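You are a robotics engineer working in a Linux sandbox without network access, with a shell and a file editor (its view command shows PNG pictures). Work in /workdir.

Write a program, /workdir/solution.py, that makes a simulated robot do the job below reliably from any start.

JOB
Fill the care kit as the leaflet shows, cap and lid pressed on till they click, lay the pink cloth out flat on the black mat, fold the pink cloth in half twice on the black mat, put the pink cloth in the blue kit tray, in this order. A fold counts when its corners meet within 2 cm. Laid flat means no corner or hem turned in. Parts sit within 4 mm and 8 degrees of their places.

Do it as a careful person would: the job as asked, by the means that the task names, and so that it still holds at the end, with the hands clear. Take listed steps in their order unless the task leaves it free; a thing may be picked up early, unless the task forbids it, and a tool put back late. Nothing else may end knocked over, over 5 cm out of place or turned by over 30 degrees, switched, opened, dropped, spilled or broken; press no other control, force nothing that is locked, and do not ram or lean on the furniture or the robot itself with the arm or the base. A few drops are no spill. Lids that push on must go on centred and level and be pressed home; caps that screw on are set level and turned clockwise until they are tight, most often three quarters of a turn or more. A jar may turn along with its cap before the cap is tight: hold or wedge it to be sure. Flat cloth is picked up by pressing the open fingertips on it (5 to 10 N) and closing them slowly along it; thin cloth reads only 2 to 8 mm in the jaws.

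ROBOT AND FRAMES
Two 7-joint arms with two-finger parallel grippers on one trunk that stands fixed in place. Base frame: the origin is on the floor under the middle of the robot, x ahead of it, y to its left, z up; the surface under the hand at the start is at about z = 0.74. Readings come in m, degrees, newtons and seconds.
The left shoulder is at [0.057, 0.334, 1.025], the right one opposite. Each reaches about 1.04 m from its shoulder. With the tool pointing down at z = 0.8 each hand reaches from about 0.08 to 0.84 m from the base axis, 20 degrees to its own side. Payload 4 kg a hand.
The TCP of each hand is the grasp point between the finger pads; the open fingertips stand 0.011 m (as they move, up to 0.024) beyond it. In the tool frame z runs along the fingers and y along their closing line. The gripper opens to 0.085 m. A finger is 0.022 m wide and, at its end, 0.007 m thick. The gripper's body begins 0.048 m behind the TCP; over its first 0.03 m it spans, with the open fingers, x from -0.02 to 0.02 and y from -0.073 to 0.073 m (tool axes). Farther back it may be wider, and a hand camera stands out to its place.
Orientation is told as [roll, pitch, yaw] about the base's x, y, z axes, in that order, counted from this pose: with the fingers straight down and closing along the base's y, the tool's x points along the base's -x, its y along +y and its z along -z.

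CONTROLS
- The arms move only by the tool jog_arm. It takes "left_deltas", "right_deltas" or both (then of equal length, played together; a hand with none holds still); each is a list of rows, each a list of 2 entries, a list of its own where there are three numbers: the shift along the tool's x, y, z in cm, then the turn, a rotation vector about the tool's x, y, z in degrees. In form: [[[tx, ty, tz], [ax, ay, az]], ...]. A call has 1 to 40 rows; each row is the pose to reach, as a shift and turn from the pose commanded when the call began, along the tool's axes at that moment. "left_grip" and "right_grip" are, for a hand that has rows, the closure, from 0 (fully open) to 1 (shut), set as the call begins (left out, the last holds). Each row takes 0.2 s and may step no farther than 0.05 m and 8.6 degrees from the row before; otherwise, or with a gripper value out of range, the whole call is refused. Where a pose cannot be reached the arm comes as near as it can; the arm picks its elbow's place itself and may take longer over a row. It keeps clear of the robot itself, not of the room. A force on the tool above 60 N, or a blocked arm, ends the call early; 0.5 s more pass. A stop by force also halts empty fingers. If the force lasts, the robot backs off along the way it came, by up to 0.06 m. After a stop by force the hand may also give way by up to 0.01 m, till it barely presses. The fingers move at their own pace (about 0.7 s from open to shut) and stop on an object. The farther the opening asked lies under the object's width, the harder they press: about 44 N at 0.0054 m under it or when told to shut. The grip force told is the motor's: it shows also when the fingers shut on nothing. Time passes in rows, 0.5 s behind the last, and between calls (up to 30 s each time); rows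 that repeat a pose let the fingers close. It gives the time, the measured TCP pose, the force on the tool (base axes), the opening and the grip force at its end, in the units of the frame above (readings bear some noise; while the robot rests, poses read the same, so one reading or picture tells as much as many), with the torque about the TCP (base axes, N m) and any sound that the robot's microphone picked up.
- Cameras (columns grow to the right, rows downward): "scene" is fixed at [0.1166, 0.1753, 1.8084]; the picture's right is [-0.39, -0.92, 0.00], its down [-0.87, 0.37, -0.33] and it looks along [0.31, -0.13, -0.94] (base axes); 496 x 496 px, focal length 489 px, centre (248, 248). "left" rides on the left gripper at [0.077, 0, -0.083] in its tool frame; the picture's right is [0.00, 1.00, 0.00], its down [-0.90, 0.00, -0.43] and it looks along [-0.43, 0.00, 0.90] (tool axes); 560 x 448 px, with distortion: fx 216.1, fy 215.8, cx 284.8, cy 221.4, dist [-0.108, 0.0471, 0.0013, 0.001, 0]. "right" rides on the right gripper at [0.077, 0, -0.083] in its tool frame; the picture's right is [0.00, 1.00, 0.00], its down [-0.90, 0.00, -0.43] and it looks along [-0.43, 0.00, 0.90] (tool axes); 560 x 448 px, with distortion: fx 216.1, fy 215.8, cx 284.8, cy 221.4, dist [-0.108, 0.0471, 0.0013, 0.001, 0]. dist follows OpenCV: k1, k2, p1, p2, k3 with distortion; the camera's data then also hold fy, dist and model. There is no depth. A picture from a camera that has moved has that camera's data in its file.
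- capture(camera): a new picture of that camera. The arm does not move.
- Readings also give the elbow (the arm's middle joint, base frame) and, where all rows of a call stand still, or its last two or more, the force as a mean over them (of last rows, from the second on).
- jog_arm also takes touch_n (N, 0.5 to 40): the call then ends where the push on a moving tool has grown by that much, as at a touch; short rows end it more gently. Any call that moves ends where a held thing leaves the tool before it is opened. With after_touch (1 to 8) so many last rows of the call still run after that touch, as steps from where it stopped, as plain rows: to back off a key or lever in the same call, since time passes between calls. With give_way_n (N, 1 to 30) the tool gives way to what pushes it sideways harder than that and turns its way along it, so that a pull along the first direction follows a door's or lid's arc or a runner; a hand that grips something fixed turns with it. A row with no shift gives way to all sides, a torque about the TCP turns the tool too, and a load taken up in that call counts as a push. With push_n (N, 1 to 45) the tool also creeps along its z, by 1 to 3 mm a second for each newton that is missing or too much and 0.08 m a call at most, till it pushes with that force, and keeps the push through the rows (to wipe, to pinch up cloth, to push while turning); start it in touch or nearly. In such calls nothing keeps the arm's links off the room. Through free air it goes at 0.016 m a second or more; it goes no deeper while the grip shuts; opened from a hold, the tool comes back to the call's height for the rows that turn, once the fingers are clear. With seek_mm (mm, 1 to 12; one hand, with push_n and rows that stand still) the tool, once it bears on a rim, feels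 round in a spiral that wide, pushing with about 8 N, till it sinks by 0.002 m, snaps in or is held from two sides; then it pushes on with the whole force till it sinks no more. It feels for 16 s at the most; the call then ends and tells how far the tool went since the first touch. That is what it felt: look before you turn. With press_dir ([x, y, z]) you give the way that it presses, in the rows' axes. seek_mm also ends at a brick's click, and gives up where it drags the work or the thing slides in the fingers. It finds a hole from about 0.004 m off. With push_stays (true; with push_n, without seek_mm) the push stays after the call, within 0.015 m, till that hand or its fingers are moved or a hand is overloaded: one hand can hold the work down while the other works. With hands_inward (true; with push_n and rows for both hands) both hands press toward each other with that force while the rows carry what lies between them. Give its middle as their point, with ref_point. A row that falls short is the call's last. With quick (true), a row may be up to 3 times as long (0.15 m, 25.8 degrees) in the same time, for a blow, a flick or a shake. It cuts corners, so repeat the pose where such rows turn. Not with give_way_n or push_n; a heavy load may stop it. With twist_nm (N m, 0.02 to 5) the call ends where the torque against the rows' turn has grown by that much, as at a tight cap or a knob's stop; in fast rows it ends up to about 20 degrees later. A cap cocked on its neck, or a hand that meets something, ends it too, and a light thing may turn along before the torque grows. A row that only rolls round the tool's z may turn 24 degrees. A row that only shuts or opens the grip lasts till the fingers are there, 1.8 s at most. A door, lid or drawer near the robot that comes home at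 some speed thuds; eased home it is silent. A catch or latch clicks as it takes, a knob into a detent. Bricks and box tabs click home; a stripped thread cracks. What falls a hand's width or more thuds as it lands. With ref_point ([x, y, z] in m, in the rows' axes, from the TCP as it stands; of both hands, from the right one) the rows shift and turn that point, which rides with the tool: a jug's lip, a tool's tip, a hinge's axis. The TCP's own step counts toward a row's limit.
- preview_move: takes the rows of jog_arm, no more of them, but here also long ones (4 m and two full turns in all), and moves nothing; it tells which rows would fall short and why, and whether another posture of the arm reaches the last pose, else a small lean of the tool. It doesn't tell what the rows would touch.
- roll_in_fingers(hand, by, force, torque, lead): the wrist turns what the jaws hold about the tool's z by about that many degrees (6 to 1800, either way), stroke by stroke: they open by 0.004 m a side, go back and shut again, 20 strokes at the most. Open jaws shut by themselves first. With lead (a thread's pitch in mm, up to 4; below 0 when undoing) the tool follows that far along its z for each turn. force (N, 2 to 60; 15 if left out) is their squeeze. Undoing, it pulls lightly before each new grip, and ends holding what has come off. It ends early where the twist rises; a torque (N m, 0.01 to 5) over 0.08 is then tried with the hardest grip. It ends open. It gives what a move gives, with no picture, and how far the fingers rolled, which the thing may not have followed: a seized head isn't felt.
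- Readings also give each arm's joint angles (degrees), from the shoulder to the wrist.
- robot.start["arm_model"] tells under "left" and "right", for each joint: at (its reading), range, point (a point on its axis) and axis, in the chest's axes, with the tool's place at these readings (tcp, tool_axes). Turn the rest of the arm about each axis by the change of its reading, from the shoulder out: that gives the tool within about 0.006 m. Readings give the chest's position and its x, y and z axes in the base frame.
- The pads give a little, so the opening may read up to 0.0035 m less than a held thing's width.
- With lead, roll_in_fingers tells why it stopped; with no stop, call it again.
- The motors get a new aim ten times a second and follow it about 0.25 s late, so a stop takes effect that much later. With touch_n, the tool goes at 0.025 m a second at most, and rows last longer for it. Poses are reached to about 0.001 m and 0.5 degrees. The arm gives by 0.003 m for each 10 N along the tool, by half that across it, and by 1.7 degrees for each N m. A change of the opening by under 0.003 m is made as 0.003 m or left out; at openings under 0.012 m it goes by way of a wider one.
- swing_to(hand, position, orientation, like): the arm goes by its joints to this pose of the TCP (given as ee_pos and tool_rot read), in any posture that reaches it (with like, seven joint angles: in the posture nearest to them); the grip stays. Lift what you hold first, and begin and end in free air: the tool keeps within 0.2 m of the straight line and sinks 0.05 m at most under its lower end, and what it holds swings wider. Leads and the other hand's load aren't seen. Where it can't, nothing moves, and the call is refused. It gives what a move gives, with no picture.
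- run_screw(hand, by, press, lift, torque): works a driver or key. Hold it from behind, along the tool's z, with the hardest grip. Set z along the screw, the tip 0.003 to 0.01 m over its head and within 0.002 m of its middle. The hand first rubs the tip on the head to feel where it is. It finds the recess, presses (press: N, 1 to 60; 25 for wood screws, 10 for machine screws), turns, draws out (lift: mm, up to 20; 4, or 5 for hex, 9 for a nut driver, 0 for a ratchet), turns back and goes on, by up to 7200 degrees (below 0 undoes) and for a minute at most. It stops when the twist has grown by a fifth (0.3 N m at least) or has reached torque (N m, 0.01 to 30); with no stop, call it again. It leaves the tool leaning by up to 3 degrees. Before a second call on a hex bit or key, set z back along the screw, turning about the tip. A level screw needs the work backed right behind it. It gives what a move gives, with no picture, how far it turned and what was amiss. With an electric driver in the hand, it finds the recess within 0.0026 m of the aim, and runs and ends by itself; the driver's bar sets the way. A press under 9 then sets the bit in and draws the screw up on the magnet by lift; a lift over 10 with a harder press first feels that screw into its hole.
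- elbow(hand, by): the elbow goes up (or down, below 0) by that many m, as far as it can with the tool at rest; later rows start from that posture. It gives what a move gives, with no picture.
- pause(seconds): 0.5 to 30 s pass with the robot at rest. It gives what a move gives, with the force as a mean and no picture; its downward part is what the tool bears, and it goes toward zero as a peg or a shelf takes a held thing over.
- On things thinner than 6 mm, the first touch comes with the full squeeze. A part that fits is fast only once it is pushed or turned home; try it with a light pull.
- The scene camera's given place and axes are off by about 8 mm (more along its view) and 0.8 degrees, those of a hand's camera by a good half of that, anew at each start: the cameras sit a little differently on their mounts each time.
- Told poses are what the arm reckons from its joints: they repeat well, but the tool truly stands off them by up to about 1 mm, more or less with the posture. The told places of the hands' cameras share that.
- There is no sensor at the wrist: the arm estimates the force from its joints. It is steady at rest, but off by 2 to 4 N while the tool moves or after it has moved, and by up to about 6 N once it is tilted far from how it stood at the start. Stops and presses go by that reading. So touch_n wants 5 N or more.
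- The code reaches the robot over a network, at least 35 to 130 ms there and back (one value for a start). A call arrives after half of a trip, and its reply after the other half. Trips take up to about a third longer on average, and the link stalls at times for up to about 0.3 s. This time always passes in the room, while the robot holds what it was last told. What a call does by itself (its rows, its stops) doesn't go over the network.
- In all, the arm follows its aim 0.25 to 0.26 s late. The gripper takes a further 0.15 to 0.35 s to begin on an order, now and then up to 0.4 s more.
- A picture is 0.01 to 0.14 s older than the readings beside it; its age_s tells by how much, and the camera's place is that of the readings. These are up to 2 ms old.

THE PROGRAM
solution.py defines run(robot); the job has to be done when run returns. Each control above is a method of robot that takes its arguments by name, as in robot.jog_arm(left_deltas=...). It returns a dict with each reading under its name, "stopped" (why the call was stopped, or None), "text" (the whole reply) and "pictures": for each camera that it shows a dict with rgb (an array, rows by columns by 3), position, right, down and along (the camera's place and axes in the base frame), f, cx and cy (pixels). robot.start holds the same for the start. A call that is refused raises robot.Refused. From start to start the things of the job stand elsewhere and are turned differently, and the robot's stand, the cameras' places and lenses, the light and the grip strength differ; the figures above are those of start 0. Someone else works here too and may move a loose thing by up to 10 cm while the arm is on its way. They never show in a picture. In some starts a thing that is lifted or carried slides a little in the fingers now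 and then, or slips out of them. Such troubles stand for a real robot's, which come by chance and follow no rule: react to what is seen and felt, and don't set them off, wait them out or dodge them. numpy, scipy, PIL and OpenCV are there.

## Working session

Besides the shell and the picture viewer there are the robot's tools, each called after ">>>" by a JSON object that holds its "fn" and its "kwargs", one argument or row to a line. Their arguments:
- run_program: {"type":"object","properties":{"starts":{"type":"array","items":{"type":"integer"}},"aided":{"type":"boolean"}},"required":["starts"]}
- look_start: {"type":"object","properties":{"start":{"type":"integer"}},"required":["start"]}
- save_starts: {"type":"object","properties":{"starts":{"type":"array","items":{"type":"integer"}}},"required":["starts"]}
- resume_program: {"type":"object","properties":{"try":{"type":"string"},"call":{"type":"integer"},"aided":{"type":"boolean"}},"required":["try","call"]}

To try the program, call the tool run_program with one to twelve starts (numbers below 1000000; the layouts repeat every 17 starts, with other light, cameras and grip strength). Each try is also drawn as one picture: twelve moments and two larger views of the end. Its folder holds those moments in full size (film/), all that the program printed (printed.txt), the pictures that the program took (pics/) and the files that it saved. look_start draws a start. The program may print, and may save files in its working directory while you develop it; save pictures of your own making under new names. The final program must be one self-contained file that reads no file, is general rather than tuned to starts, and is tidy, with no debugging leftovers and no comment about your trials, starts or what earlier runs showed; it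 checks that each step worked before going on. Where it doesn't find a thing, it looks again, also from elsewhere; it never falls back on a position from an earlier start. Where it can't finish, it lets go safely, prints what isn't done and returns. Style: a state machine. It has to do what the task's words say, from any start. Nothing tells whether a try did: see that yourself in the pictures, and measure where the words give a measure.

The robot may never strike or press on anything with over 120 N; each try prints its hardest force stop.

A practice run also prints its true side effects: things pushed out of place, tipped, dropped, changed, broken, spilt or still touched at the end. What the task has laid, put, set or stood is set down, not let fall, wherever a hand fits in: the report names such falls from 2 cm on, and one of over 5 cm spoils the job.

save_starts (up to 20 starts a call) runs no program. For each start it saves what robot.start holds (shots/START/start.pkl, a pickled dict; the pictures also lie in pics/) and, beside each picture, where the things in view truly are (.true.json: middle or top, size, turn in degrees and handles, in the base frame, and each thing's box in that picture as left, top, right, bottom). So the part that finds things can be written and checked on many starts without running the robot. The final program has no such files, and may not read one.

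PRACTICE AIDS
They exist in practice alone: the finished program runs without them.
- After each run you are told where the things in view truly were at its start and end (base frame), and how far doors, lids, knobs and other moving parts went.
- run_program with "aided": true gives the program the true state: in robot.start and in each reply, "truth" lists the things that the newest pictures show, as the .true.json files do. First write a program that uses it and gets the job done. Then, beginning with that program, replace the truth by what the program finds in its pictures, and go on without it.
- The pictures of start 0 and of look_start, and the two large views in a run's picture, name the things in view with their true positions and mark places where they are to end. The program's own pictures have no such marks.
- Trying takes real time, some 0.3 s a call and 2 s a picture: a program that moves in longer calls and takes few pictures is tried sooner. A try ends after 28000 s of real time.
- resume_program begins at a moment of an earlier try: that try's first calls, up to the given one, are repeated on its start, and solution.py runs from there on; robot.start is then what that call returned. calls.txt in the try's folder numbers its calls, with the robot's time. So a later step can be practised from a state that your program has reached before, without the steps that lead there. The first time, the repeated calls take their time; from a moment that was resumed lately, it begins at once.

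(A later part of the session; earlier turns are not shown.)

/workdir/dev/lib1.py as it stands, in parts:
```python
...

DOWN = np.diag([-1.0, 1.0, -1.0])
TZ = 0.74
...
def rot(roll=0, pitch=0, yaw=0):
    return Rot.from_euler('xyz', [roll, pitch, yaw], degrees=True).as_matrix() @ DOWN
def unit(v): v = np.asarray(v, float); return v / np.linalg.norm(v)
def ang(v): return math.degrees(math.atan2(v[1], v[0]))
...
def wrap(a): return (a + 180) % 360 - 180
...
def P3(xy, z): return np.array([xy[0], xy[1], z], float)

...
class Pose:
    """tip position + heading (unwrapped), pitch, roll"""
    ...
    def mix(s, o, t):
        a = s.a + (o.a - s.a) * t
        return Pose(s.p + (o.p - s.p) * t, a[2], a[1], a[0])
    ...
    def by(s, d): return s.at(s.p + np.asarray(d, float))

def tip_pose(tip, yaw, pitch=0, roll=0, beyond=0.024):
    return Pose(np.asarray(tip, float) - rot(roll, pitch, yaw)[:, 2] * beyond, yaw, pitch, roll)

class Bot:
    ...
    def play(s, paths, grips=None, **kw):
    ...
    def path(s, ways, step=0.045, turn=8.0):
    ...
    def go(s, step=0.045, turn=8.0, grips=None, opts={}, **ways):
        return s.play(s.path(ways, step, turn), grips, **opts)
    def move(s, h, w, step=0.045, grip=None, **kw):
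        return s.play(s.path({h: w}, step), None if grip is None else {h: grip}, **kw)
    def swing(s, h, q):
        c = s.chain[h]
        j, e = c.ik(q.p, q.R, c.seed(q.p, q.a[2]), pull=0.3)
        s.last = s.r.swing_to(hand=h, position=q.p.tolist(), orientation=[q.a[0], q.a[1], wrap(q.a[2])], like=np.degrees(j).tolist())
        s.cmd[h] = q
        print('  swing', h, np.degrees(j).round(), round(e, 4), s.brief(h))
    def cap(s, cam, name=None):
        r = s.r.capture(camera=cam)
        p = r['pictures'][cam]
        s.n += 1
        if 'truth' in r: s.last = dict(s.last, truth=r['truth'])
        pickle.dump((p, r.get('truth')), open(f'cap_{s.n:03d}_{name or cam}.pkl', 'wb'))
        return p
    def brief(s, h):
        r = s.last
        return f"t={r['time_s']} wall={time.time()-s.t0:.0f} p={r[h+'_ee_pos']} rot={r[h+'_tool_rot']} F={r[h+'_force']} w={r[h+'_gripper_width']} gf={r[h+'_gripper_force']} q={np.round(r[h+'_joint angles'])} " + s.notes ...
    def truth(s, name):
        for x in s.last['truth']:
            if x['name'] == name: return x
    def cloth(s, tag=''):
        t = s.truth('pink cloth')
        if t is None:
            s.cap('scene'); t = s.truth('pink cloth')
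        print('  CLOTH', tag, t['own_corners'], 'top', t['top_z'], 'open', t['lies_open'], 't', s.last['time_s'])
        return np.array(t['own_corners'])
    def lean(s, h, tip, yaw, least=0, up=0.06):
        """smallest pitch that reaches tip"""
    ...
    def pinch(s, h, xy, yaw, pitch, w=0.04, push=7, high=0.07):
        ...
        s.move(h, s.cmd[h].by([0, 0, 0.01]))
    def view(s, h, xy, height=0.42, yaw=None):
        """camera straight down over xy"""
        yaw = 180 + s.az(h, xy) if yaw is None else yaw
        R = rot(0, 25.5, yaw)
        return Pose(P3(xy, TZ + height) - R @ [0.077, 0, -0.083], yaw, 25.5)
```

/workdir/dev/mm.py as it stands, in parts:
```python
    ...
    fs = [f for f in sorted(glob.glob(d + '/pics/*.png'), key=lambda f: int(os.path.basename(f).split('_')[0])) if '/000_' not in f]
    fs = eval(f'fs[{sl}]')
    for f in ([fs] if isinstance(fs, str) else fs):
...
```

View /workdir/v/m.png

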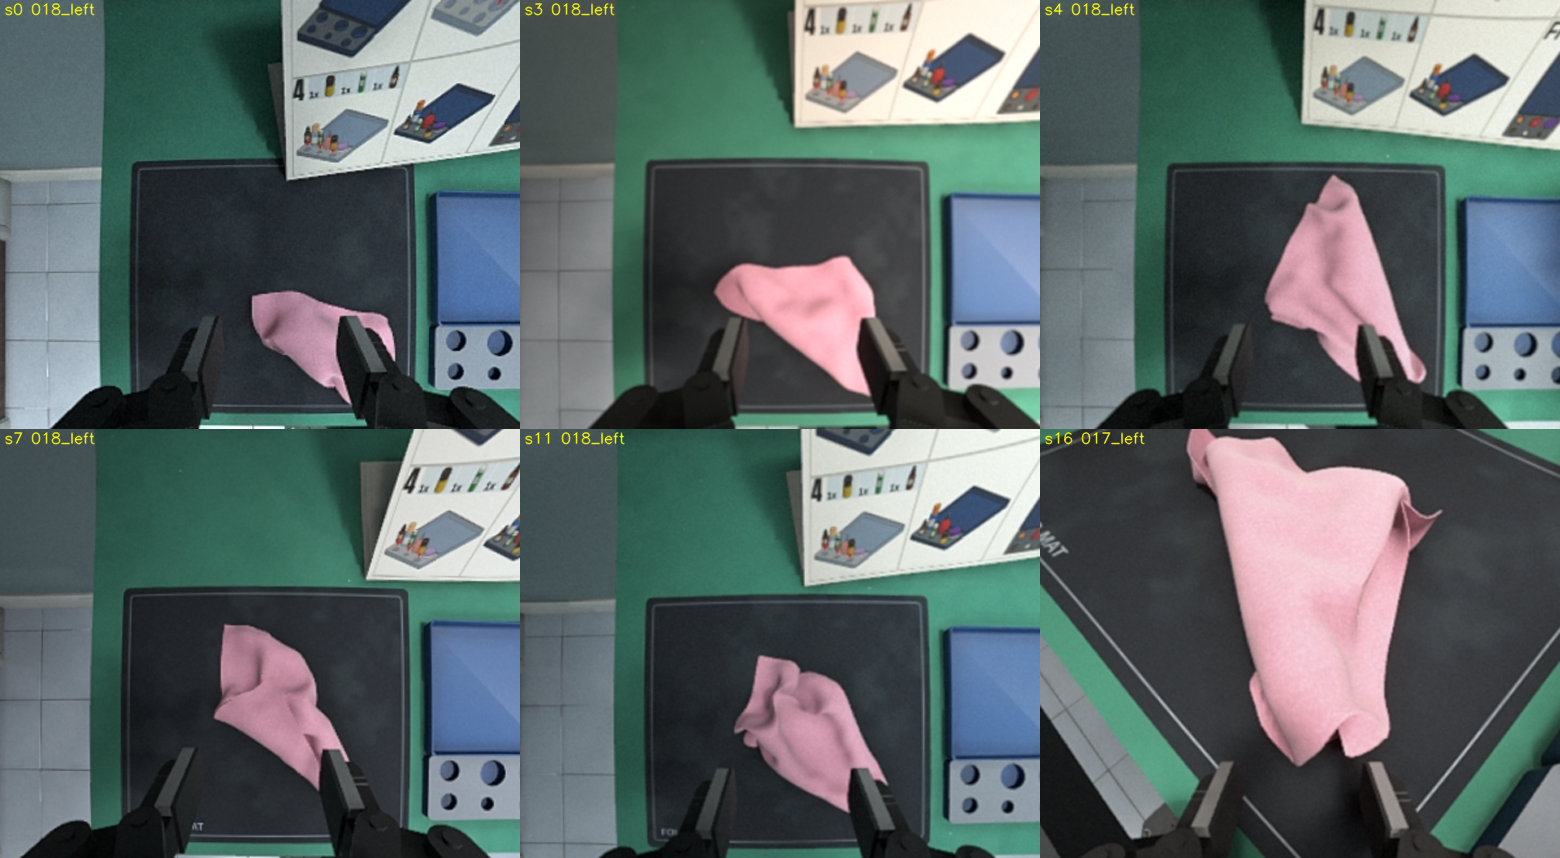

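```bash
cd /workdir
cat > dev/vis1.py <<'EOF'

class Shot:
    def __init__(s, p):
        s.rgb = p['rgb']; s.o = np.array(p['position'], float)
        A = np.array([p['right'], p['down'], p['along']], float).T
        u, _, vt = np.linalg.svd(A); s.A = u @ vt
        s.fx = p['f']; s.fy = p.get('fy', p['f']); s.c = np.array([p['cx'], p['cy']])
        s.k = np.array(p.get('dist', np.zeros(5)), float)
    def project(s, P):
        X = (np.asarray(P, float) - s.o) @ s.A
        z = np.maximum(X[..., 2], 1e-3); x = X[..., 0] / z; y = X[..., 1] / z
        r2 = np.minimum(x * x + y * y, 6.0); k = s.k
        g = 1 + r2 * (k[0] + r2 * (k[1] + r2 * k[4]))
        return np.stack([s.fx * (x * g + 2 * k[2] * x * y + k[3] * (r2 + 2 * x * x)) + s.c[0],
                         s.fy * (y * g + k[2] * (r2 + 2 * y * y) + 2 * k[3] * x * y) + s.c[1]], -1) - 0.5
    def ortho(s, centre, half, z=TZ, res=0.001, img=None):
        n = int(round(half / res)); a = (n - np.arange(2 * n + 1)) * res
        G = np.stack(np.broadcast_arrays(centre[0] + a[:, None], centre[1] + a[None, :], z), -1)
        uv = s.project(G).astype(np.float32)
        return cv2.remap(s.rgb if img is None else img, uv[..., 0], uv[..., 1], cv2.INTER_CUBIC)

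def pinkness(rgb):
    f = cv2.GaussianBlur(rgb.astype(np.float32), (0, 0), 1.0)
    return (0.65 * f[..., 0] + 0.35 * f[..., 2] - f[..., 1]) , f

def cloth_outline(shot, centre, half=0.3):
    im = shot.ortho(centre, half)
    p, f = pinkness(im)
    core = (p > 12) & (p > 0.12 * f[..., 0]) & (f[..., 2] > 0.85 * f[..., 1]) & (f[..., 0] > f[..., 2]) & (f[..., 1] > 0.35 * f[..., 0])
    core = cv2.morphologyEx(core.astype(np.uint8), cv2.MORPH_OPEN, np.ones((3, 3), np.uint8))
    n, lab, st, _ = cv2.connectedComponentsWithStats(core)
    if n < 2: return None, im
    m = (lab == 1 + np.argmax(st[1:, 4])).astype(np.uint8)
    red = f[..., 0]
    inner = cv2.erode(m, np.ones((7, 7), np.uint8)).astype(np.float32); outer = 1 - cv2.dilate(m, np.ones((7, 7), np.uint8)).astype(np.float32)
    bl = lambda a: cv2.GaussianBlur(a, (0, 0), 4)
    hi = bl(red * inner) / (bl(inner) + 1e-9); lo = bl(red * outer) / (bl(outer) + 1e-9)
    band = (inner + outer) == 0
    m = ((inner > 0) | (band & np.where(hi > lo + 25, red > (hi + lo) / 2, m > 0))).astype(np.uint8)
    c = max(cv2.findContours(m, cv2.RETR_EXTERNAL, cv2.CHAIN_APPROX_NONE)[0], key=cv2.contourArea)[:, 0].astype(float)
    P = np.stack([centre[0] + half - c[:, 1] * 0.001, centre[1] + half - c[:, 0] * 0.001], 1)
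    from scipy.ndimage import gaussian_filter1d
    P = gaussian_filter1d(P, 1.0, axis=0, mode='wrap')
    if cv2.contourArea(P.astype(np.float32), True) < 0: P = P[::-1]
    d = np.r_[0, np.cumsum(np.linalg.norm(np.diff(np.vstack([P, P[:1]]), axis=0), axis=1))]
    t = np.arange(0, d[-1], 0.001); Q = np.vstack([P, P[:1]])
    return np.stack([np.interp(t, d, Q[:, 0]), np.interp(t, d, Q[:, 1])], 1), im

def fit_line(P):
    m = P.mean(0); u = np.linalg.svd(P - m, full_matrices=False)[2][0]
    if u @ (P[-1] - P[0]) < 0: u = -u
    return m, u, np.abs((P - m) @ [-u[1], u[0]]).max()

def vertices(P):
    n = len(P); out = []
    a = np.roll(P, 14, 0) - P; b = np.roll(P, -14, 0) - P
    turn = 180 - np.degrees(np.arctan2(b[:, 0] * a[:, 1] - b[:, 1] * a[:, 0], (a * b).sum(1))) % 360
    for i in range(n):
        if turn[i] < 35 or turn[i] < turn[(i + np.arange(-12, 13)) % n].max(): continue
        L = [fit_line(P[(i + sg * np.arange(5, 28)) % n]) for sg in (1, -1)]
        (m1, u1, e1), (m2, u2, e2) = L
        an = math.degrees(math.atan2(u1[0] * u2[1] - u1[1] * u2[0], u1 @ u2)) % 360
        X = m1 + u1 * np.linalg.lstsq(np.array([u1, -u2]).T, m2 - m1, rcond=None)[0][0]
        blunt = np.linalg.norm(P[(i + np.arange(-6, 7)) % n] - X, axis=1).min()
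        runs = []
        for sg, (m, u, e) in zip((1, -1), L):
            k = 28
            while k < min(300, n // 2) and fit_line(P[(i + sg * np.arange(5, k + 6)) % n])[2] < 0.0015 + 0.00001 * k: k += 6
            runs.append(k * 0.001)
        out.append(dict(i=i, p=X if blunt < 0.006 else P[i], u=(u1, u2), angle=an, blunt=blunt, bend=max(e1, e2), runs=runs))
    return out

def corner_cost(v):
    return abs(v['angle'] - 90) / 10 + max(0, v['blunt'] - 0.0015) / 0.001 + max(0, v['bend'] - 0.0006) / 0.0007 + max(0, 0.06 - min(v['runs'])) / 0.04

def draw(im, centre, half, P, V, C=None, picks=()):
    im = np.ascontiguousarray(im[:, :, ::-1])
    px = lambda p: (int(round((centre[1] + half - p[1]) * 1000)), int(round((centre[0] + half - p[0]) * 1000)))
    for v in V:
        good = corner_cost(v) < 2
        cv2.circle(im, px(v['p']), 5, (0, 255, 0) if good else (0, 160, 255), 1, cv2.LINE_AA)
        cv2.putText(im, f"{v['angle']:.0f}/{corner_cost(v):.1f}", np.add(px(v['p']), (7, -5)).tolist(), 0, 0.42, (0, 255, 0) if good else (0, 160, 255), 1, cv2.LINE_AA)
    if C is not None:
        for k, c in enumerate(C):
            cv2.drawMarker(im, px(c), (255, 255, 0), cv2.MARKER_TILTED_CROSS, 7)
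            cv2.putText(im, f"c{k}:{(c[2]-TZ)*1000:.0f}", np.add(px(c), (5, 14)).tolist(), 0, 0.42, (255, 255, 0), 1, cv2.LINE_AA)
    for p in picks: cv2.circle(im, px(p), 4, (0, 0, 255), -1)
    return im
EOF
python3 - <<'EOF'
import re
s=open('/workdir/dev/lib1.py').read()
s=s.replace("DOWN = np.diag","_log = open('log.txt', 'a', buffering=1) if not os.environ.get('OFFLINE') else None\nsay = print\ndef print(*a):\n    say(*a, file=_log)\nDOWN = np.diag",1)
s=s[:s.index("    def view(s")]+'''    def view(s, h, xy, height=0.42, yaw=180, pitch=8):
        R = rot(0, pitch, yaw)
        return Pose(P3(xy, TZ + height) - R @ [0.077, 0, -0.083], yaw, pitch)
'''
open('/workdir/dev/lib1.py','w').write(s)
EOF
cat > dev/mo.py <<'EOF'
"""montage of saved debug images: mo.py RUNNO glob slice cols scale"""
import sys, glob, os, re, cv2, numpy as np
no, pat, sl, cols, sc = sys.argv[1], sys.argv[2], sys.argv[3], int(sys.argv[4]), float(sys.argv[5])
L = []
for d in sorted([d for n in no.split(',') for d in glob.glob(f'/workdir/runs/{n}*')], key=lambda d: (d.split('/')[-1][:3], int(re.findall(r'\d+', d)[-1]))):
    fs = sorted(glob.glob(d + '/' + pat))
    fs = eval(f'fs[{sl}]') if fs else []
    for f in ([fs] if isinstance(fs, str) else fs):
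        im = cv2.imread(f)
        im = cv2.resize(im, None, fx=sc, fy=sc, interpolation=cv2.INTER_AREA if sc < 1 else cv2.INTER_CUBIC)
        cv2.putText(im, d.split('_', 1)[-1].replace('start', 's') + ' ' + os.path.basename(f)[:-4], (4, 14), 0, 0.5, (0, 255, 255), 1, cv2.LINE_AA)
        L.append(im)
H = max(i.shape[0] for i in L); W = max(i.shape[1] for i in L)
L = [np.pad(i, ((0, H - i.shape[0]), (0, W - i.shape[1]), (0, 0))) for i in L]
while len(L) % cols: L.append(np.zeros_like(L[0]))
cv2.imwrite('/workdir/v/m.png', np.vstack([np.hstack(L[i:i + cols]) for i in range(0, len(L), cols)]))
EOF
cat > dev/exp1.py <<'EOF'

def look(b, centre, tag, height=0.42, pitch=8, back=0.0, half=0.27):
    b.move('left', b.view('left', np.array(centre[:2]) - [back, 0], height, 180, pitch), grip=0)
    sh = Shot(b.cap('left', tag)); C = b.cloth(tag)
    P, im = cloth_outline(sh, centre, half); V = vertices(P)
    cv2.imwrite(f'dbg_{b.n:03d}_{tag}.png', draw(im, centre, half, P, V, C))
    print('  area', cv2.contourArea(P.astype(np.float32)))
    return P, V, C

def plan_pinch(b, h, xy, along):
    az = b.az(h, xy)
    yaw = az + 180 + (along - az + 90) % 180 - 90
    for k in range(10):
        pitch = b.lean(h, P3(xy, TZ), yaw)
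        if abs(pitch) < 25: break
        yaw += np.clip(az + 180 - yaw, -10, 10)
    return yaw, pitch

def lay1(b, M):
    q = b.cmd['left']
    up = tip_pose(P3(M + [0.0, -0.11, 0], TZ + 0.43), 180, 25)
    end = tip_pose(P3(M + [-0.06, 0.21, 0], TZ + 0.012), 180, 10)
    b.move('left', [q.by([0, 0, 0.05]), tip_pose([min(q.p[0] - 0.05, 0.75), q.p[1], TZ + 0.35], 180, 40), up], step=0.04)
    b.last = b.r.pause(seconds=1.0); b.cloth('up')
    b.move('left', [up.by([0, 0.01, -0.06]), up.mix(end, 0.55).by([0, 0, -0.03]), end], step=0.025); b.cloth('down')
    b.play({'left': [end] * 3}, {'left': 0.4})
    b.move('left', end.by([0, 0.0, 0.08]))

def lay2(b, M, far=0.12):
    L, R = b.cmd['left'], b.cmd['right']
    tl, tr = L.p + L.R[:, 2] * 0.024, R.p + R.R[:, 2] * 0.024
    d = np.linalg.norm(tl - tr); turn = wrap(90 - ang(tl - tr)); mid = (tl + tr) / 2
    print('  lay2 d', d, 'turn', turn)
    def pair(c, d, yl, yr, pl, pr): return tip_pose(c + [0, d / 2, 0], yl, pl), tip_pose(c - [0, d / 2, 0], yr, pr)
    top = P3(M + [far, -0.02, 0], TZ + 0.33)
    yl, yr = np.clip(L.a[2] + turn, 130, 200), np.clip(R.a[2] + turn, 180, 240)
    l, r = pair(top, max(d, 0.17), yl, yr, 25, 45)
    b.go(left=[L.by([0, 0, 0.06]), l], right=[R.by([0, 0, 0.06]), r], step=0.035); b.cloth('up2')
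    b.last = b.r.pause(seconds=0.5); print(b.brief('left')); print(b.brief('right'))
    l, r = pair(top, 0.43, yl, yr, 25, 45)
    b.go(left=l, right=r, step=0.005, opts=dict(touch_n=5)); print(b.brief('left')); print(b.brief('right')); b.cloth('taut')
    L, R = b.cmd['left'], b.cmd['right']
    d = np.linalg.norm(L.p + L.R[:, 2] * 0.024 - R.p - R.R[:, 2] * 0.024); print('  taut at', d)
    b.last = b.r.pause(seconds=0.5); print(b.brief('left')); print(b.brief('right'))
    b.cap('scene')
    d -= 0.008
    W = [pair(top + [dx, 0, dz - 0.33], d, yl, yr, 25 * k + 10 * (1 - k), 45 * k + 20 * (1 - k)) for dx, dz, k in ((0, 0.33, 1), (-0.02, 0.25, 0.9), (-0.1, 0.12, 0.6), (-0.2, 0.03, 0.2), (-0.28, 0.008, 0))]
    b.go(left=[w[0] for w in W], right=[w[1] for w in W], step=0.025); b.cloth('down2')
    L, R = b.cmd['left'], b.cmd['right']
    b.play({'left': [L] * 3, 'right': [R] * 3}, {'left': 0.45, 'right': 0.45})
    b.go(left=[L.by([-0.01, 0, 0.04]), L.by([0, 0, 0.12])], right=[R.by([-0.01, 0, 0.04]), R.by([0, 0, 0.2])])
    b.move('right', Pose([0.45, -0.35, 1.05], 200, 20))

def run(robot):
    b = Bot(robot)
    C = b.cloth()
    M = np.array(b.truth('black mat')['top']); m = np.array(b.truth('pink cloth')['centre'])
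    b.swing('left', Pose([0.5, 0.35, 1.05], 180, 20))
    b.swing('right', Pose([0.45, -0.35, 1.05], 200, 20))
    P, V, C = look(b, m, 'heap', 0.33, 30, 0.08, 0.2)
    v = min(V, key=corner_cost); bis = unit(v['u'][0] + v['u'][1])
    xy = v['p'] + bis * 0.018
    b.pinch('left', xy, *plan_pinch(b, 'left', xy, ang(bis)), high=0.1)
    lay1(b, M)
    P, V, C = look(b, M, 'one')
    A = max(V, key=lambda v: v['p'][1]); Cc = max(V, key=lambda v: np.linalg.norm(v['p'] - A['p']))
    bis = unit(A['u'][0] + A['u'][1]); xy = A['p'] + bis * 0.02
    b.pinch('left', xy, *plan_pinch(b, 'left', xy, ang(bis)), high=0.1)
    k = int(np.argmax(Cc['runs'])); j = (Cc['i'] + (1, -1)[k] * 70) % len(P)
    t = unit(P[(j + 8) % len(P)] - P[j - 8]); xy = P[j] + np.array([-t[1], t[0]]) * 0.012
    yaw, pitch = plan_pinch(b, 'right', xy, ang(t) + 90)
    b.move('right', tip_pose(P3(xy, TZ + 0.2), yaw, pitch))
    b.pinch('right', xy, yaw, pitch, high=0.1)
    lay2(b, M)
    P, V, C = look(b, M, 'two')
EOF
cat dev/lib1.py dev/vis1.py dev/exp1.py > solution.py
```

```text
(no output)
```

>>> {"fn": "run_program", "kwargs": {
  "starts": [0,3,4,7,11,16],
  "aided": true
}}

```text
start 0: the program ran to its end; ended at 89 s after 38 calls; force stops 0; side effects: none; picture: runs/006_start0/film.png
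truly, at the start (base frame, m): blue mist bottle middle [0.601, -0.232, 0.784], turned 94.0 degrees; red dust blower middle [0.495, -0.209, 0.784], turned -121.0 degrees; silver polish tin middle [0.441, -0.307, 0.755], turned -40.0 degrees; brown dropper bottle middle [0.391, -0.384, 0.774], turned 151.0 degrees; green swab tube middle [0.347, -0.295, 0.773], turned 128.0 degrees; yellow port brush middle [0.363, -0.202, 0.77], turned -70.0 degrees; orange pump cap middle [0.425, -0.206, 0.754], turned 145.0 degrees; purple tin lid middle [0.556, -0.295, 0.745], turned -92.0 degrees; pink cloth middle [0.764, 0.414, 0.763], its own corners [[0.812, 0.325, 0.758], [0.776, 0.428, 0.74], [0.773, 0.481, 0.758], [0.72, 0.356, 0.741]], 22% lying open; black mat top [0.482, 0.28, 0.74], turned -90.0 degrees; kit case top [0.522, -0.06, 0.744], turned -90.0 degrees; blue kit tray middle [0.475, -0.06, 0.752], turned -90.0 degrees; pocketed middle frame middle [0.497, -0.475, 0.756], turned -90.0 degrees; care kit leaflet middle [0.767, 0.064, 0.873], turned -81.0 degrees; wide parts rest middle [0.497, -0.525, 0.746], turned -90.0 degrees
truly, at the end (base frame, m): blue mist bottle middle [0.601, -0.232, 0.784], turned 94.0 degrees; red dust blower middle [0.495, -0.209, 0.784], turned -121.0 degrees; silver polish tin middle [0.441, -0.307, 0.755], turned -40.0 degrees; brown dropper bottle middle [0.391, -0.384, 0.774], turned 151.0 degrees; green swab tube middle [0.347, -0.295, 0.773], turned 128.0 degrees; yellow port brush middle [0.363, -0.202, 0.77], turned -70.0 degrees; orange pump cap middle [0.425, -0.206, 0.754], turned 145.0 degrees; purple tin lid middle [0.556, -0.295, 0.745], turned -92.0 degrees; pink cloth middle [0.419, 0.446, 0.754], its own corners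 [[0.235, 0.394, 0.741], [0.475, 0.433, 0.741], [0.558, 0.502, 0.771], [0.469, 0.381, 0.741]], 32% lying open; black mat top [0.482, 0.28, 0.74], turned -90.0 degrees; kit case top [0.519, -0.057, 0.744], turned -83.0 degrees; pocketed middle frame middle [0.497, -0.475, 0.756], turned -90.0 degrees; wide parts rest middle [0.497, -0.525, 0.746], turned -90.0 degrees; copper backed screen middle [0.497, -0.575, 0.754], turned -90.0 degrees; blue kit tray middle [0.472, -0.063, 0.752], turned -83.0 degrees; black loudspeaker middle [0.455, -0.661, 0.756], turned -90.0 degrees

start 3: the program ran to its end; ended at 96 s after 38 calls; force stops 0; side effects: none; picture: runs/006_start3/film.png
truly, at the start (base frame, m): blue mist bottle middle [0.835, -0.209, 0.784], turned 68.0 degrees; red dust blower middle [0.511, -0.242, 0.784], turned 96.0 degrees; silver polish tin middle [0.466, -0.376, 0.755], turned 104.0 degrees; brown dropper bottle middle [0.673, -0.3, 0.774], turned -28.0 degrees; green swab tube middle [0.73, -0.399, 0.773], turned 77.0 degrees; yellow port brush middle [0.748, -0.28, 0.77], turned -160.0 degrees; orange pump cap middle [0.724, -0.223, 0.754], turned -98.0 degrees; purple tin lid middle [0.425, -0.245, 0.745], turned 171.0 degrees; pink cloth middle [0.874, 0.356, 0.759], its own corners [[0.921, 0.249, 0.772], [0.9, 0.357, 0.741], [0.894, 0.495, 0.741], [0.794, 0.322, 0.741]], 32% lying open; black mat top [0.582, 0.28, 0.74], turned -90.0 degrees; kit case top [0.622, -0.06, 0.744], turned -90.0 degrees; blue kit tray middle [0.575, -0.06, 0.752], turned -90.0 degrees; pocketed middle frame middle [0.597, -0.475, 0.756], turned -90.0 degrees; wide parts rest middle [0.597, -0.525, 0.746], turned -90.0 degrees
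truly, at the end (base frame, m): blue mist bottle middle [0.835, -0.209, 0.784], turned 68.0 degrees; red dust blower middle [0.511, -0.242, 0.784], turned 96.0 degrees; silver polish tin middle [0.466, -0.376, 0.755], turned 104.0 degrees; brown dropper bottle middle [0.673, -0.3, 0.774], turned -28.0 degrees; green swab tube middle [0.73, -0.399, 0.773], turned 77.0 degrees; yellow port brush middle [0.748, -0.28, 0.77], turned -160.0 degrees; orange pump cap middle [0.724, -0.223, 0.754], turned -98.0 degrees; purple tin lid middle [0.425, -0.245, 0.745], turned 171.0 degrees; pink cloth middle [0.458, 0.23, 0.743], its own corners [[0.45, 0.063, 0.757], [0.568, 0.205, 0.754], [0.409, 0.434, 0.755], [0.572, 0.237, 0.741]], 51% lying open; black mat top [0.582, 0.28, 0.74], turned -90.0 degrees; kit case top [0.622, -0.06, 0.744], turned -90.0 degrees; pocketed middle frame middle [0.597, -0.475, 0.756], turned -90.0 degrees; wide parts rest middle [0.597, -0.525, 0.746], turned -90.0 degrees; copper backed screen middle [0.597, -0.575, 0.754], turned -90.0 degrees; blue kit tray middle [0.575, -0.06, 0.752], turned -90.0 degrees; black loudspeaker middle [0.555, -0.661, 0.756], turned -90.0 degrees

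start 4: the program ran to its end; ended at 96 s after 38 calls; force stops 0; side effects: none; picture: runs/006_start4/film.png
truly, at the start (base frame, m): blue mist bottle middle [0.667, -0.325, 0.784], turned 26.0 degrees; red dust blower middle [0.36, -0.464, 0.784], turned -122.0 degrees; silver polish tin middle [0.509, -0.419, 0.755], turned -106.0 degrees; brown dropper bottle middle [0.722, -0.363, 0.774], turned 138.0 degrees; green swab tube middle [0.343, -0.313, 0.773], turned 98.0 degrees; yellow port brush middle [0.407, -0.317, 0.77], turned -125.0 degrees; orange pump cap middle [0.391, -0.373, 0.754], turned 13.0 degrees; purple tin lid middle [0.433, -0.427, 0.745], turned 180.0 degrees; pink cloth middle [0.724, 0.288, 0.76], its own corners [[0.809, 0.225, 0.753], [0.75, 0.307, 0.741], [0.715, 0.411, 0.741], [0.663, 0.206, 0.741]], 31% lying open; black mat top [0.432, 0.18, 0.74], turned -90.0 degrees; kit case top [0.472, -0.16, 0.744], turned -90.0 degrees; blue kit tray middle [0.425, -0.16, 0.752], turned -90.0 degrees; care kit leaflet middle [0.756, -0.023, 0.873], turned -92.0 degrees; pocketed middle frame middle [0.447, -0.575, 0.756], turned -90.0 degrees
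truly, at the end (base frame, m): blue mist bottle middle [0.667, -0.325, 0.784], turned 26.0 degrees; red dust blower middle [0.36, -0.464, 0.784], turned -122.0 degrees; silver polish tin middle [0.509, -0.419, 0.755], turned -106.0 degrees; brown dropper bottle middle [0.722, -0.363, 0.774], turned 138.0 degrees; green swab tube middle [0.343, -0.313, 0.773], turned 98.0 degrees; yellow port brush middle [0.407, -0.317, 0.77], turned -125.0 degrees; orange pump cap middle [0.391, -0.373, 0.754], turned 13.0 degrees; purple tin lid middle [0.433, -0.427, 0.745], turned 180.0 degrees; pink cloth middle [0.342, 0.154, 0.752], its own corners [[0.427, 0.149, 0.741], [0.337, 0.026, 0.747], [0.466, 0.173, 0.741], [0.316, 0.247, 0.741]], 37% lying open; black mat top [0.432, 0.18, 0.74], turned -90.0 degrees; kit case top [0.472, -0.16, 0.744], turned -90.0 degrees; blue kit tray middle [0.425, -0.16, 0.752], turned -90.0 degrees; pocketed middle frame middle [0.447, -0.575, 0.756], turned -90.0 degrees; wide parts rest middle [0.447, -0.625, 0.746], turned -90.0 degrees; copper backed screen middle [0.447, -0.675, 0.754], turned -90.0 degrees

start 7: the program ran to its end; ended at 89 s after 38 calls; force stops 0; side effects: none; picture: runs/006_start7/film.png
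truly, at the start (base frame, m): blue mist bottle middle [0.324, -0.234, 0.784], turned 68.0 degrees; red dust blower middle [0.413, -0.37, 0.784], turned -85.0 degrees; silver polish tin middle [0.631, -0.389, 0.755], turned -41.0 degrees; brown dropper bottle middle [0.426, -0.211, 0.774], turned -167.0 degrees; green swab tube middle [0.523, -0.308, 0.773], turned 111.0 degrees; yellow port brush middle [0.483, -0.362, 0.77], turned 118.0 degrees; orange pump cap middle [0.473, -0.301, 0.754], turned 45.0 degrees; purple tin lid middle [0.547, -0.244, 0.745], turned 81.0 degrees; pink cloth middle [0.862, 0.345, 0.761], its own corners [[0.897, 0.233, 0.752], [0.886, 0.343, 0.741], [0.912, 0.476, 0.741], [0.768, 0.304, 0.741]], 31% lying open; black mat top [0.482, 0.28, 0.74], turned -90.0 degrees; kit case top [0.522, -0.06, 0.744], turned -90.0 degrees; blue kit tray middle [0.475, -0.06, 0.752], turned -90.0 degrees; pocketed middle frame middle [0.497, -0.475, 0.756], turned -90.0 degrees; care kit leaflet middle [0.788, -0.079, 0.873], turned -89.0 degrees; wide parts rest middle [0.497, -0.525, 0.746], turned -90.0 degrees; copper backed screen middle [0.497, -0.575, 0.754], turned -90.0 degrees
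truly, at the end (base frame, m): blue mist bottle middle [0.324, -0.234, 0.784], turned 68.0 degrees; red dust blower middle [0.413, -0.37, 0.784], turned -85.0 degrees; silver polish tin middle [0.631, -0.389, 0.755], turned -41.0 degrees; brown dropper bottle middle [0.426, -0.211, 0.774], turned -167.0 degrees; green swab tube middle [0.523, -0.308, 0.773], turned 111.0 degrees; yellow port brush middle [0.483, -0.362, 0.77], turned 118.0 degrees; orange pump cap middle [0.473, -0.301, 0.754], turned 45.0 degrees; purple tin lid middle [0.547, -0.244, 0.745], turned 81.0 degrees; pink cloth middle [0.371, 0.275, 0.747], its own corners [[0.46, 0.256, 0.741], [0.363, 0.092, 0.741], [0.527, 0.291, 0.741], [0.305, 0.439, 0.755]], 51% lying open; black mat top [0.482, 0.28, 0.74], turned -90.0 degrees; kit case top [0.522, -0.06, 0.744], turned -90.0 degrees; pocketed middle frame middle [0.497, -0.475, 0.756], turned -90.0 degrees; wide parts rest middle [0.497, -0.525, 0.746], turned -90.0 degrees; copper backed screen middle [0.497, -0.575, 0.754], turned -90.0 degrees; blue kit tray middle [0.475, -0.06, 0.752], turned -90.0 degrees; black loudspeaker middle [0.455, -0.661, 0.756], turned -90.0 degrees

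start 11: the program ran to its end; ended at 88 s after 38 calls; force stops 1, the hardest at 60 N; side effects: none; picture: runs/006_start11/film.png
truly, at the start (base frame, m): blue mist bottle middle [0.368, -0.262, 0.784], turned -133.0 degrees; red dust blower middle [0.824, -0.315, 0.784], turned 137.0 degrees; silver polish tin middle [0.478, -0.391, 0.755], turned -115.0 degrees; brown dropper bottle middle [0.466, -0.25, 0.774], turned -156.0 degrees; green swab tube middle [0.539, -0.226, 0.773], turned 137.0 degrees; yellow port brush middle [0.374, -0.356, 0.77], turned 154.0 degrees; orange pump cap middle [0.637, -0.395, 0.754], turned 55.0 degrees; purple tin lid middle [0.616, -0.251, 0.745], turned -87.0 degrees; pink cloth middle [0.857, 0.332, 0.757], its own corners [[0.944, 0.227, 0.744], [0.908, 0.349, 0.743], [0.921, 0.439, 0.741], [0.73, 0.319, 0.741]], 37% lying open; black mat top [0.532, 0.28, 0.74], turned -90.0 degrees; kit case top [0.572, -0.06, 0.744], turned -90.0 degrees; blue kit tray middle [0.525, -0.06, 0.752], turned -90.0 degrees; care kit leaflet middle [0.862, 0.058, 0.873], turned -82.0 degrees
truly, at the end (base frame, m): blue mist bottle middle [0.368, -0.262, 0.784], turned -133.0 degrees; red dust blower middle [0.824, -0.315, 0.784], turned 137.0 degrees; silver polish tin middle [0.478, -0.391, 0.755], turned -115.0 degrees; brown dropper bottle middle [0.466, -0.25, 0.774], turned -156.0 degrees; green swab tube middle [0.539, -0.226, 0.773], turned 137.0 degrees; yellow port brush middle [0.374, -0.356, 0.77], turned 154.0 degrees; orange pump cap middle [0.637, -0.395, 0.754], turned 55.0 degrees; purple tin lid middle [0.616, -0.251, 0.745], turned -87.0 degrees; pink cloth middle [0.47, 0.309, 0.754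], its own corners [[0.558, 0.246, 0.741], [0.551, 0.35, 0.743], [0.506, 0.371, 0.773], [0.384, 0.35, 0.743]], 28% lying open; black mat top [0.532, 0.28, 0.74], turned -90.0 degrees; kit case top [0.572, -0.06, 0.744], turned -90.0 degrees; pocketed middle frame middle [0.547, -0.475, 0.756], turned -90.0 degrees; wide parts rest middle [0.547, -0.525, 0.746], turned -90.0 degrees; copper backed screen middle [0.547, -0.575, 0.754], turned -90.0 degrees; blue kit tray middle [0.525, -0.06, 0.752], turned -90.0 degrees; black loudspeaker middle [0.505, -0.661, 0.756], turned -90.0 degrees

start 16: the program ran to its end; ended at 100 s after 38 calls; force stops 1, the hardest at 60 N; side effects: none; picture: runs/006_start16/film.png
truly, at the start (base frame, m): blue mist bottle middle [0.272, -0.573, 0.784], turned 11.0 degrees; red dust blower middle [0.515, -0.448, 0.784], turned 177.0 degrees; silver polish tin middle [0.275, -0.458, 0.755], turned -63.0 degrees; brown dropper bottle middle [0.399, -0.407, 0.774], turned 155.0 degrees; green swab tube middle [0.582, -0.399, 0.773], turned -68.0 degrees; yellow port brush middle [0.44, -0.506, 0.77], turned -65.0 degrees; orange pump cap middle [0.391, -0.458, 0.754], turned -70.0 degrees; purple tin lid middle [0.362, -0.528, 0.745], turned 7.0 degrees; pink cloth middle [0.716, 0.1, 0.761], its own corners [[0.788, 0.025, 0.748], [0.738, 0.111, 0.743], [0.696, 0.21, 0.741], [0.672, 0.021, 0.742]], 29% lying open; black mat top [0.432, 0.08, 0.74], turned -90.0 degrees; kit case top [0.472, -0.26, 0.744], turned -90.0 degrees; blue kit tray middle [0.425, -0.26, 0.752], turned -90.0 degrees; pocketed middle frame middle [0.447, -0.675, 0.756], turned -90.0 degrees; care kit leaflet middle [0.731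, -0.249, 0.873], turned -84.0 degrees; wide parts rest middle [0.447, -0.725, 0.746], turned -90.0 degrees
truly, at the end (base frame, m): blue mist bottle middle [0.272, -0.573, 0.784], turned 11.0 degrees; red dust blower middle [0.515, -0.448, 0.784], turned 177.0 degrees; silver polish tin middle [0.275, -0.458, 0.755], turned -63.0 degrees; brown dropper bottle middle [0.399, -0.407, 0.774], turned 155.0 degrees; green swab tube middle [0.582, -0.399, 0.773], turned -68.0 degrees; yellow port brush middle [0.44, -0.506, 0.77], turned -65.0 degrees; orange pump cap middle [0.391, -0.458, 0.754], turned -70.0 degrees; purple tin lid middle [0.362, -0.528, 0.745], turned 7.0 degrees; pink cloth middle [0.423, -0.065, 0.757], its own corners [[0.482, -0.031, 0.761], [0.351, -0.1, 0.741], [0.502, -0.105, 0.741], [0.496, -0.001, 0.742]], 26% lying open; black mat top [0.432, 0.08, 0.74], turned -90.0 degrees; kit case top [0.472, -0.26, 0.744], turned -90.0 degrees; blue kit tray middle [0.425, -0.26, 0.752], turned -90.0 degrees; care kit leaflet middle [0.731, -0.249, 0.873], turned -84.0 degrees; pocketed middle frame middle [0.447, -0.675, 0.756], turned -90.0 degrees
```

```bash
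cd /workdir; python3 dev/mo.py 006 'dbg*' : 6 0.6; grep -h -e 'taut at' -e '!!' runs/006*/log.txt; grep -A8 up2 runs/006_start7/log.txt | cut -c1-220
```

```text
  taut at 0.42999999999999994
   !! right hand out of reach, approached as far as the arm can: row 18 (row 18: the arm would meet the other arm; short by 0.012 m and 1.0 degrees)
  taut at 0.15566739915395653
  taut at 0.2976078961405047
   !! left hand out of reach, approached as far as the arm can: row 20 (row 20: joint 4 at its end (1 is at the shoulder); short by 0.012 m and 0.0 degrees) stops so far: 1, the hardest at 60 N
  taut at 0.29963488185011866
   !! right hand out of reach, approached as far as the arm can: row 14 (row 14: joint 4 at its end (1 is at the shoulder); short by 0.005 m and 0.0 degrees)
  taut at 0.22414942745598537
   !! left hand out of reach, approached as far as the arm can: row 20 (row 20: joint 4 at its end (1 is at the shoulder); short by 0.023 m and 1.0 degrees)
  taut at 0.32883472002520925
  CLOTH up2 [[0.621, 0.261, 0.901], [0.632, 0.107, 1.059], [0.641, 0.27, 0.89], [0.59, 0.416, 1.079]] top 1.1 open 0.2 t 70.2
t=71.3 wall=178 p=[0.5952, 0.408, 1.0895] rot=[-0.2, 24.7, 129.7] F=[0.2, 1.8, 1.0] w=0.0032 gf=37.2 q=[-38.  27. -28.  72. -10.  73.  66.] 
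t=71.3 wall=178 p=[0.5897, 0.1074, 1.0872] rot=[-0.1, 44.8, -138.7] F=[0.9, -2.4, -1.3] w=0.0021 gf=37.0 q=[ 24.  26. -22.  84.  18.  27. -12.] 
t=73.4 wall=185 p=[0.5961, 0.4326, 1.0892] rot=[-0.1, 24.8, 129.7] F=[1.9, -2.2, 1.0] w=0.0032 gf=36.9 q=[-40.  28. -27.  70. -10.  75.  69.] stopped in row 7 (right hand): the force on the tool changed by as much as was
t=73.4 wall=185 p=[0.5883, 0.0848, 1.0876] rot=[-0.2, 44.9, -138.6] F=[0.7, 0.9, -0.8] w=0.0021 gf=36.9 q=[ 20.  24. -24.  87.  16.  26.  -8.] stopped in row 7 (right hand): the force on the tool changed by as much as wa
  CLOTH taut [[0.605, 0.259, 0.924], [0.636, 0.093, 1.057], [0.624, 0.268, 0.961], [0.591, 0.441, 1.079]] top 1.114 open 0.21 t 73.4
  taut at 0.32883472002520925
t=74.5 wall=188 p=[0.596, 0.4326, 1.0889] rot=[-0.1, 24.8, 129.7] F=[1.9, -2.3, 0.9] w=0.0032 gf=36.8 q=[-40.  28. -27.  70. -10.  75.  69.] 
t=74.5 wall=188 p=[0.5888, 0.0844, 1.088] rot=[-0.3, 44.9, -138.5] F=[1.1, 1.4, -1.3] w=0.0021 gf=36.9 q=[ 20.  24. -24.  87.  16.  26.  -8.] 
```

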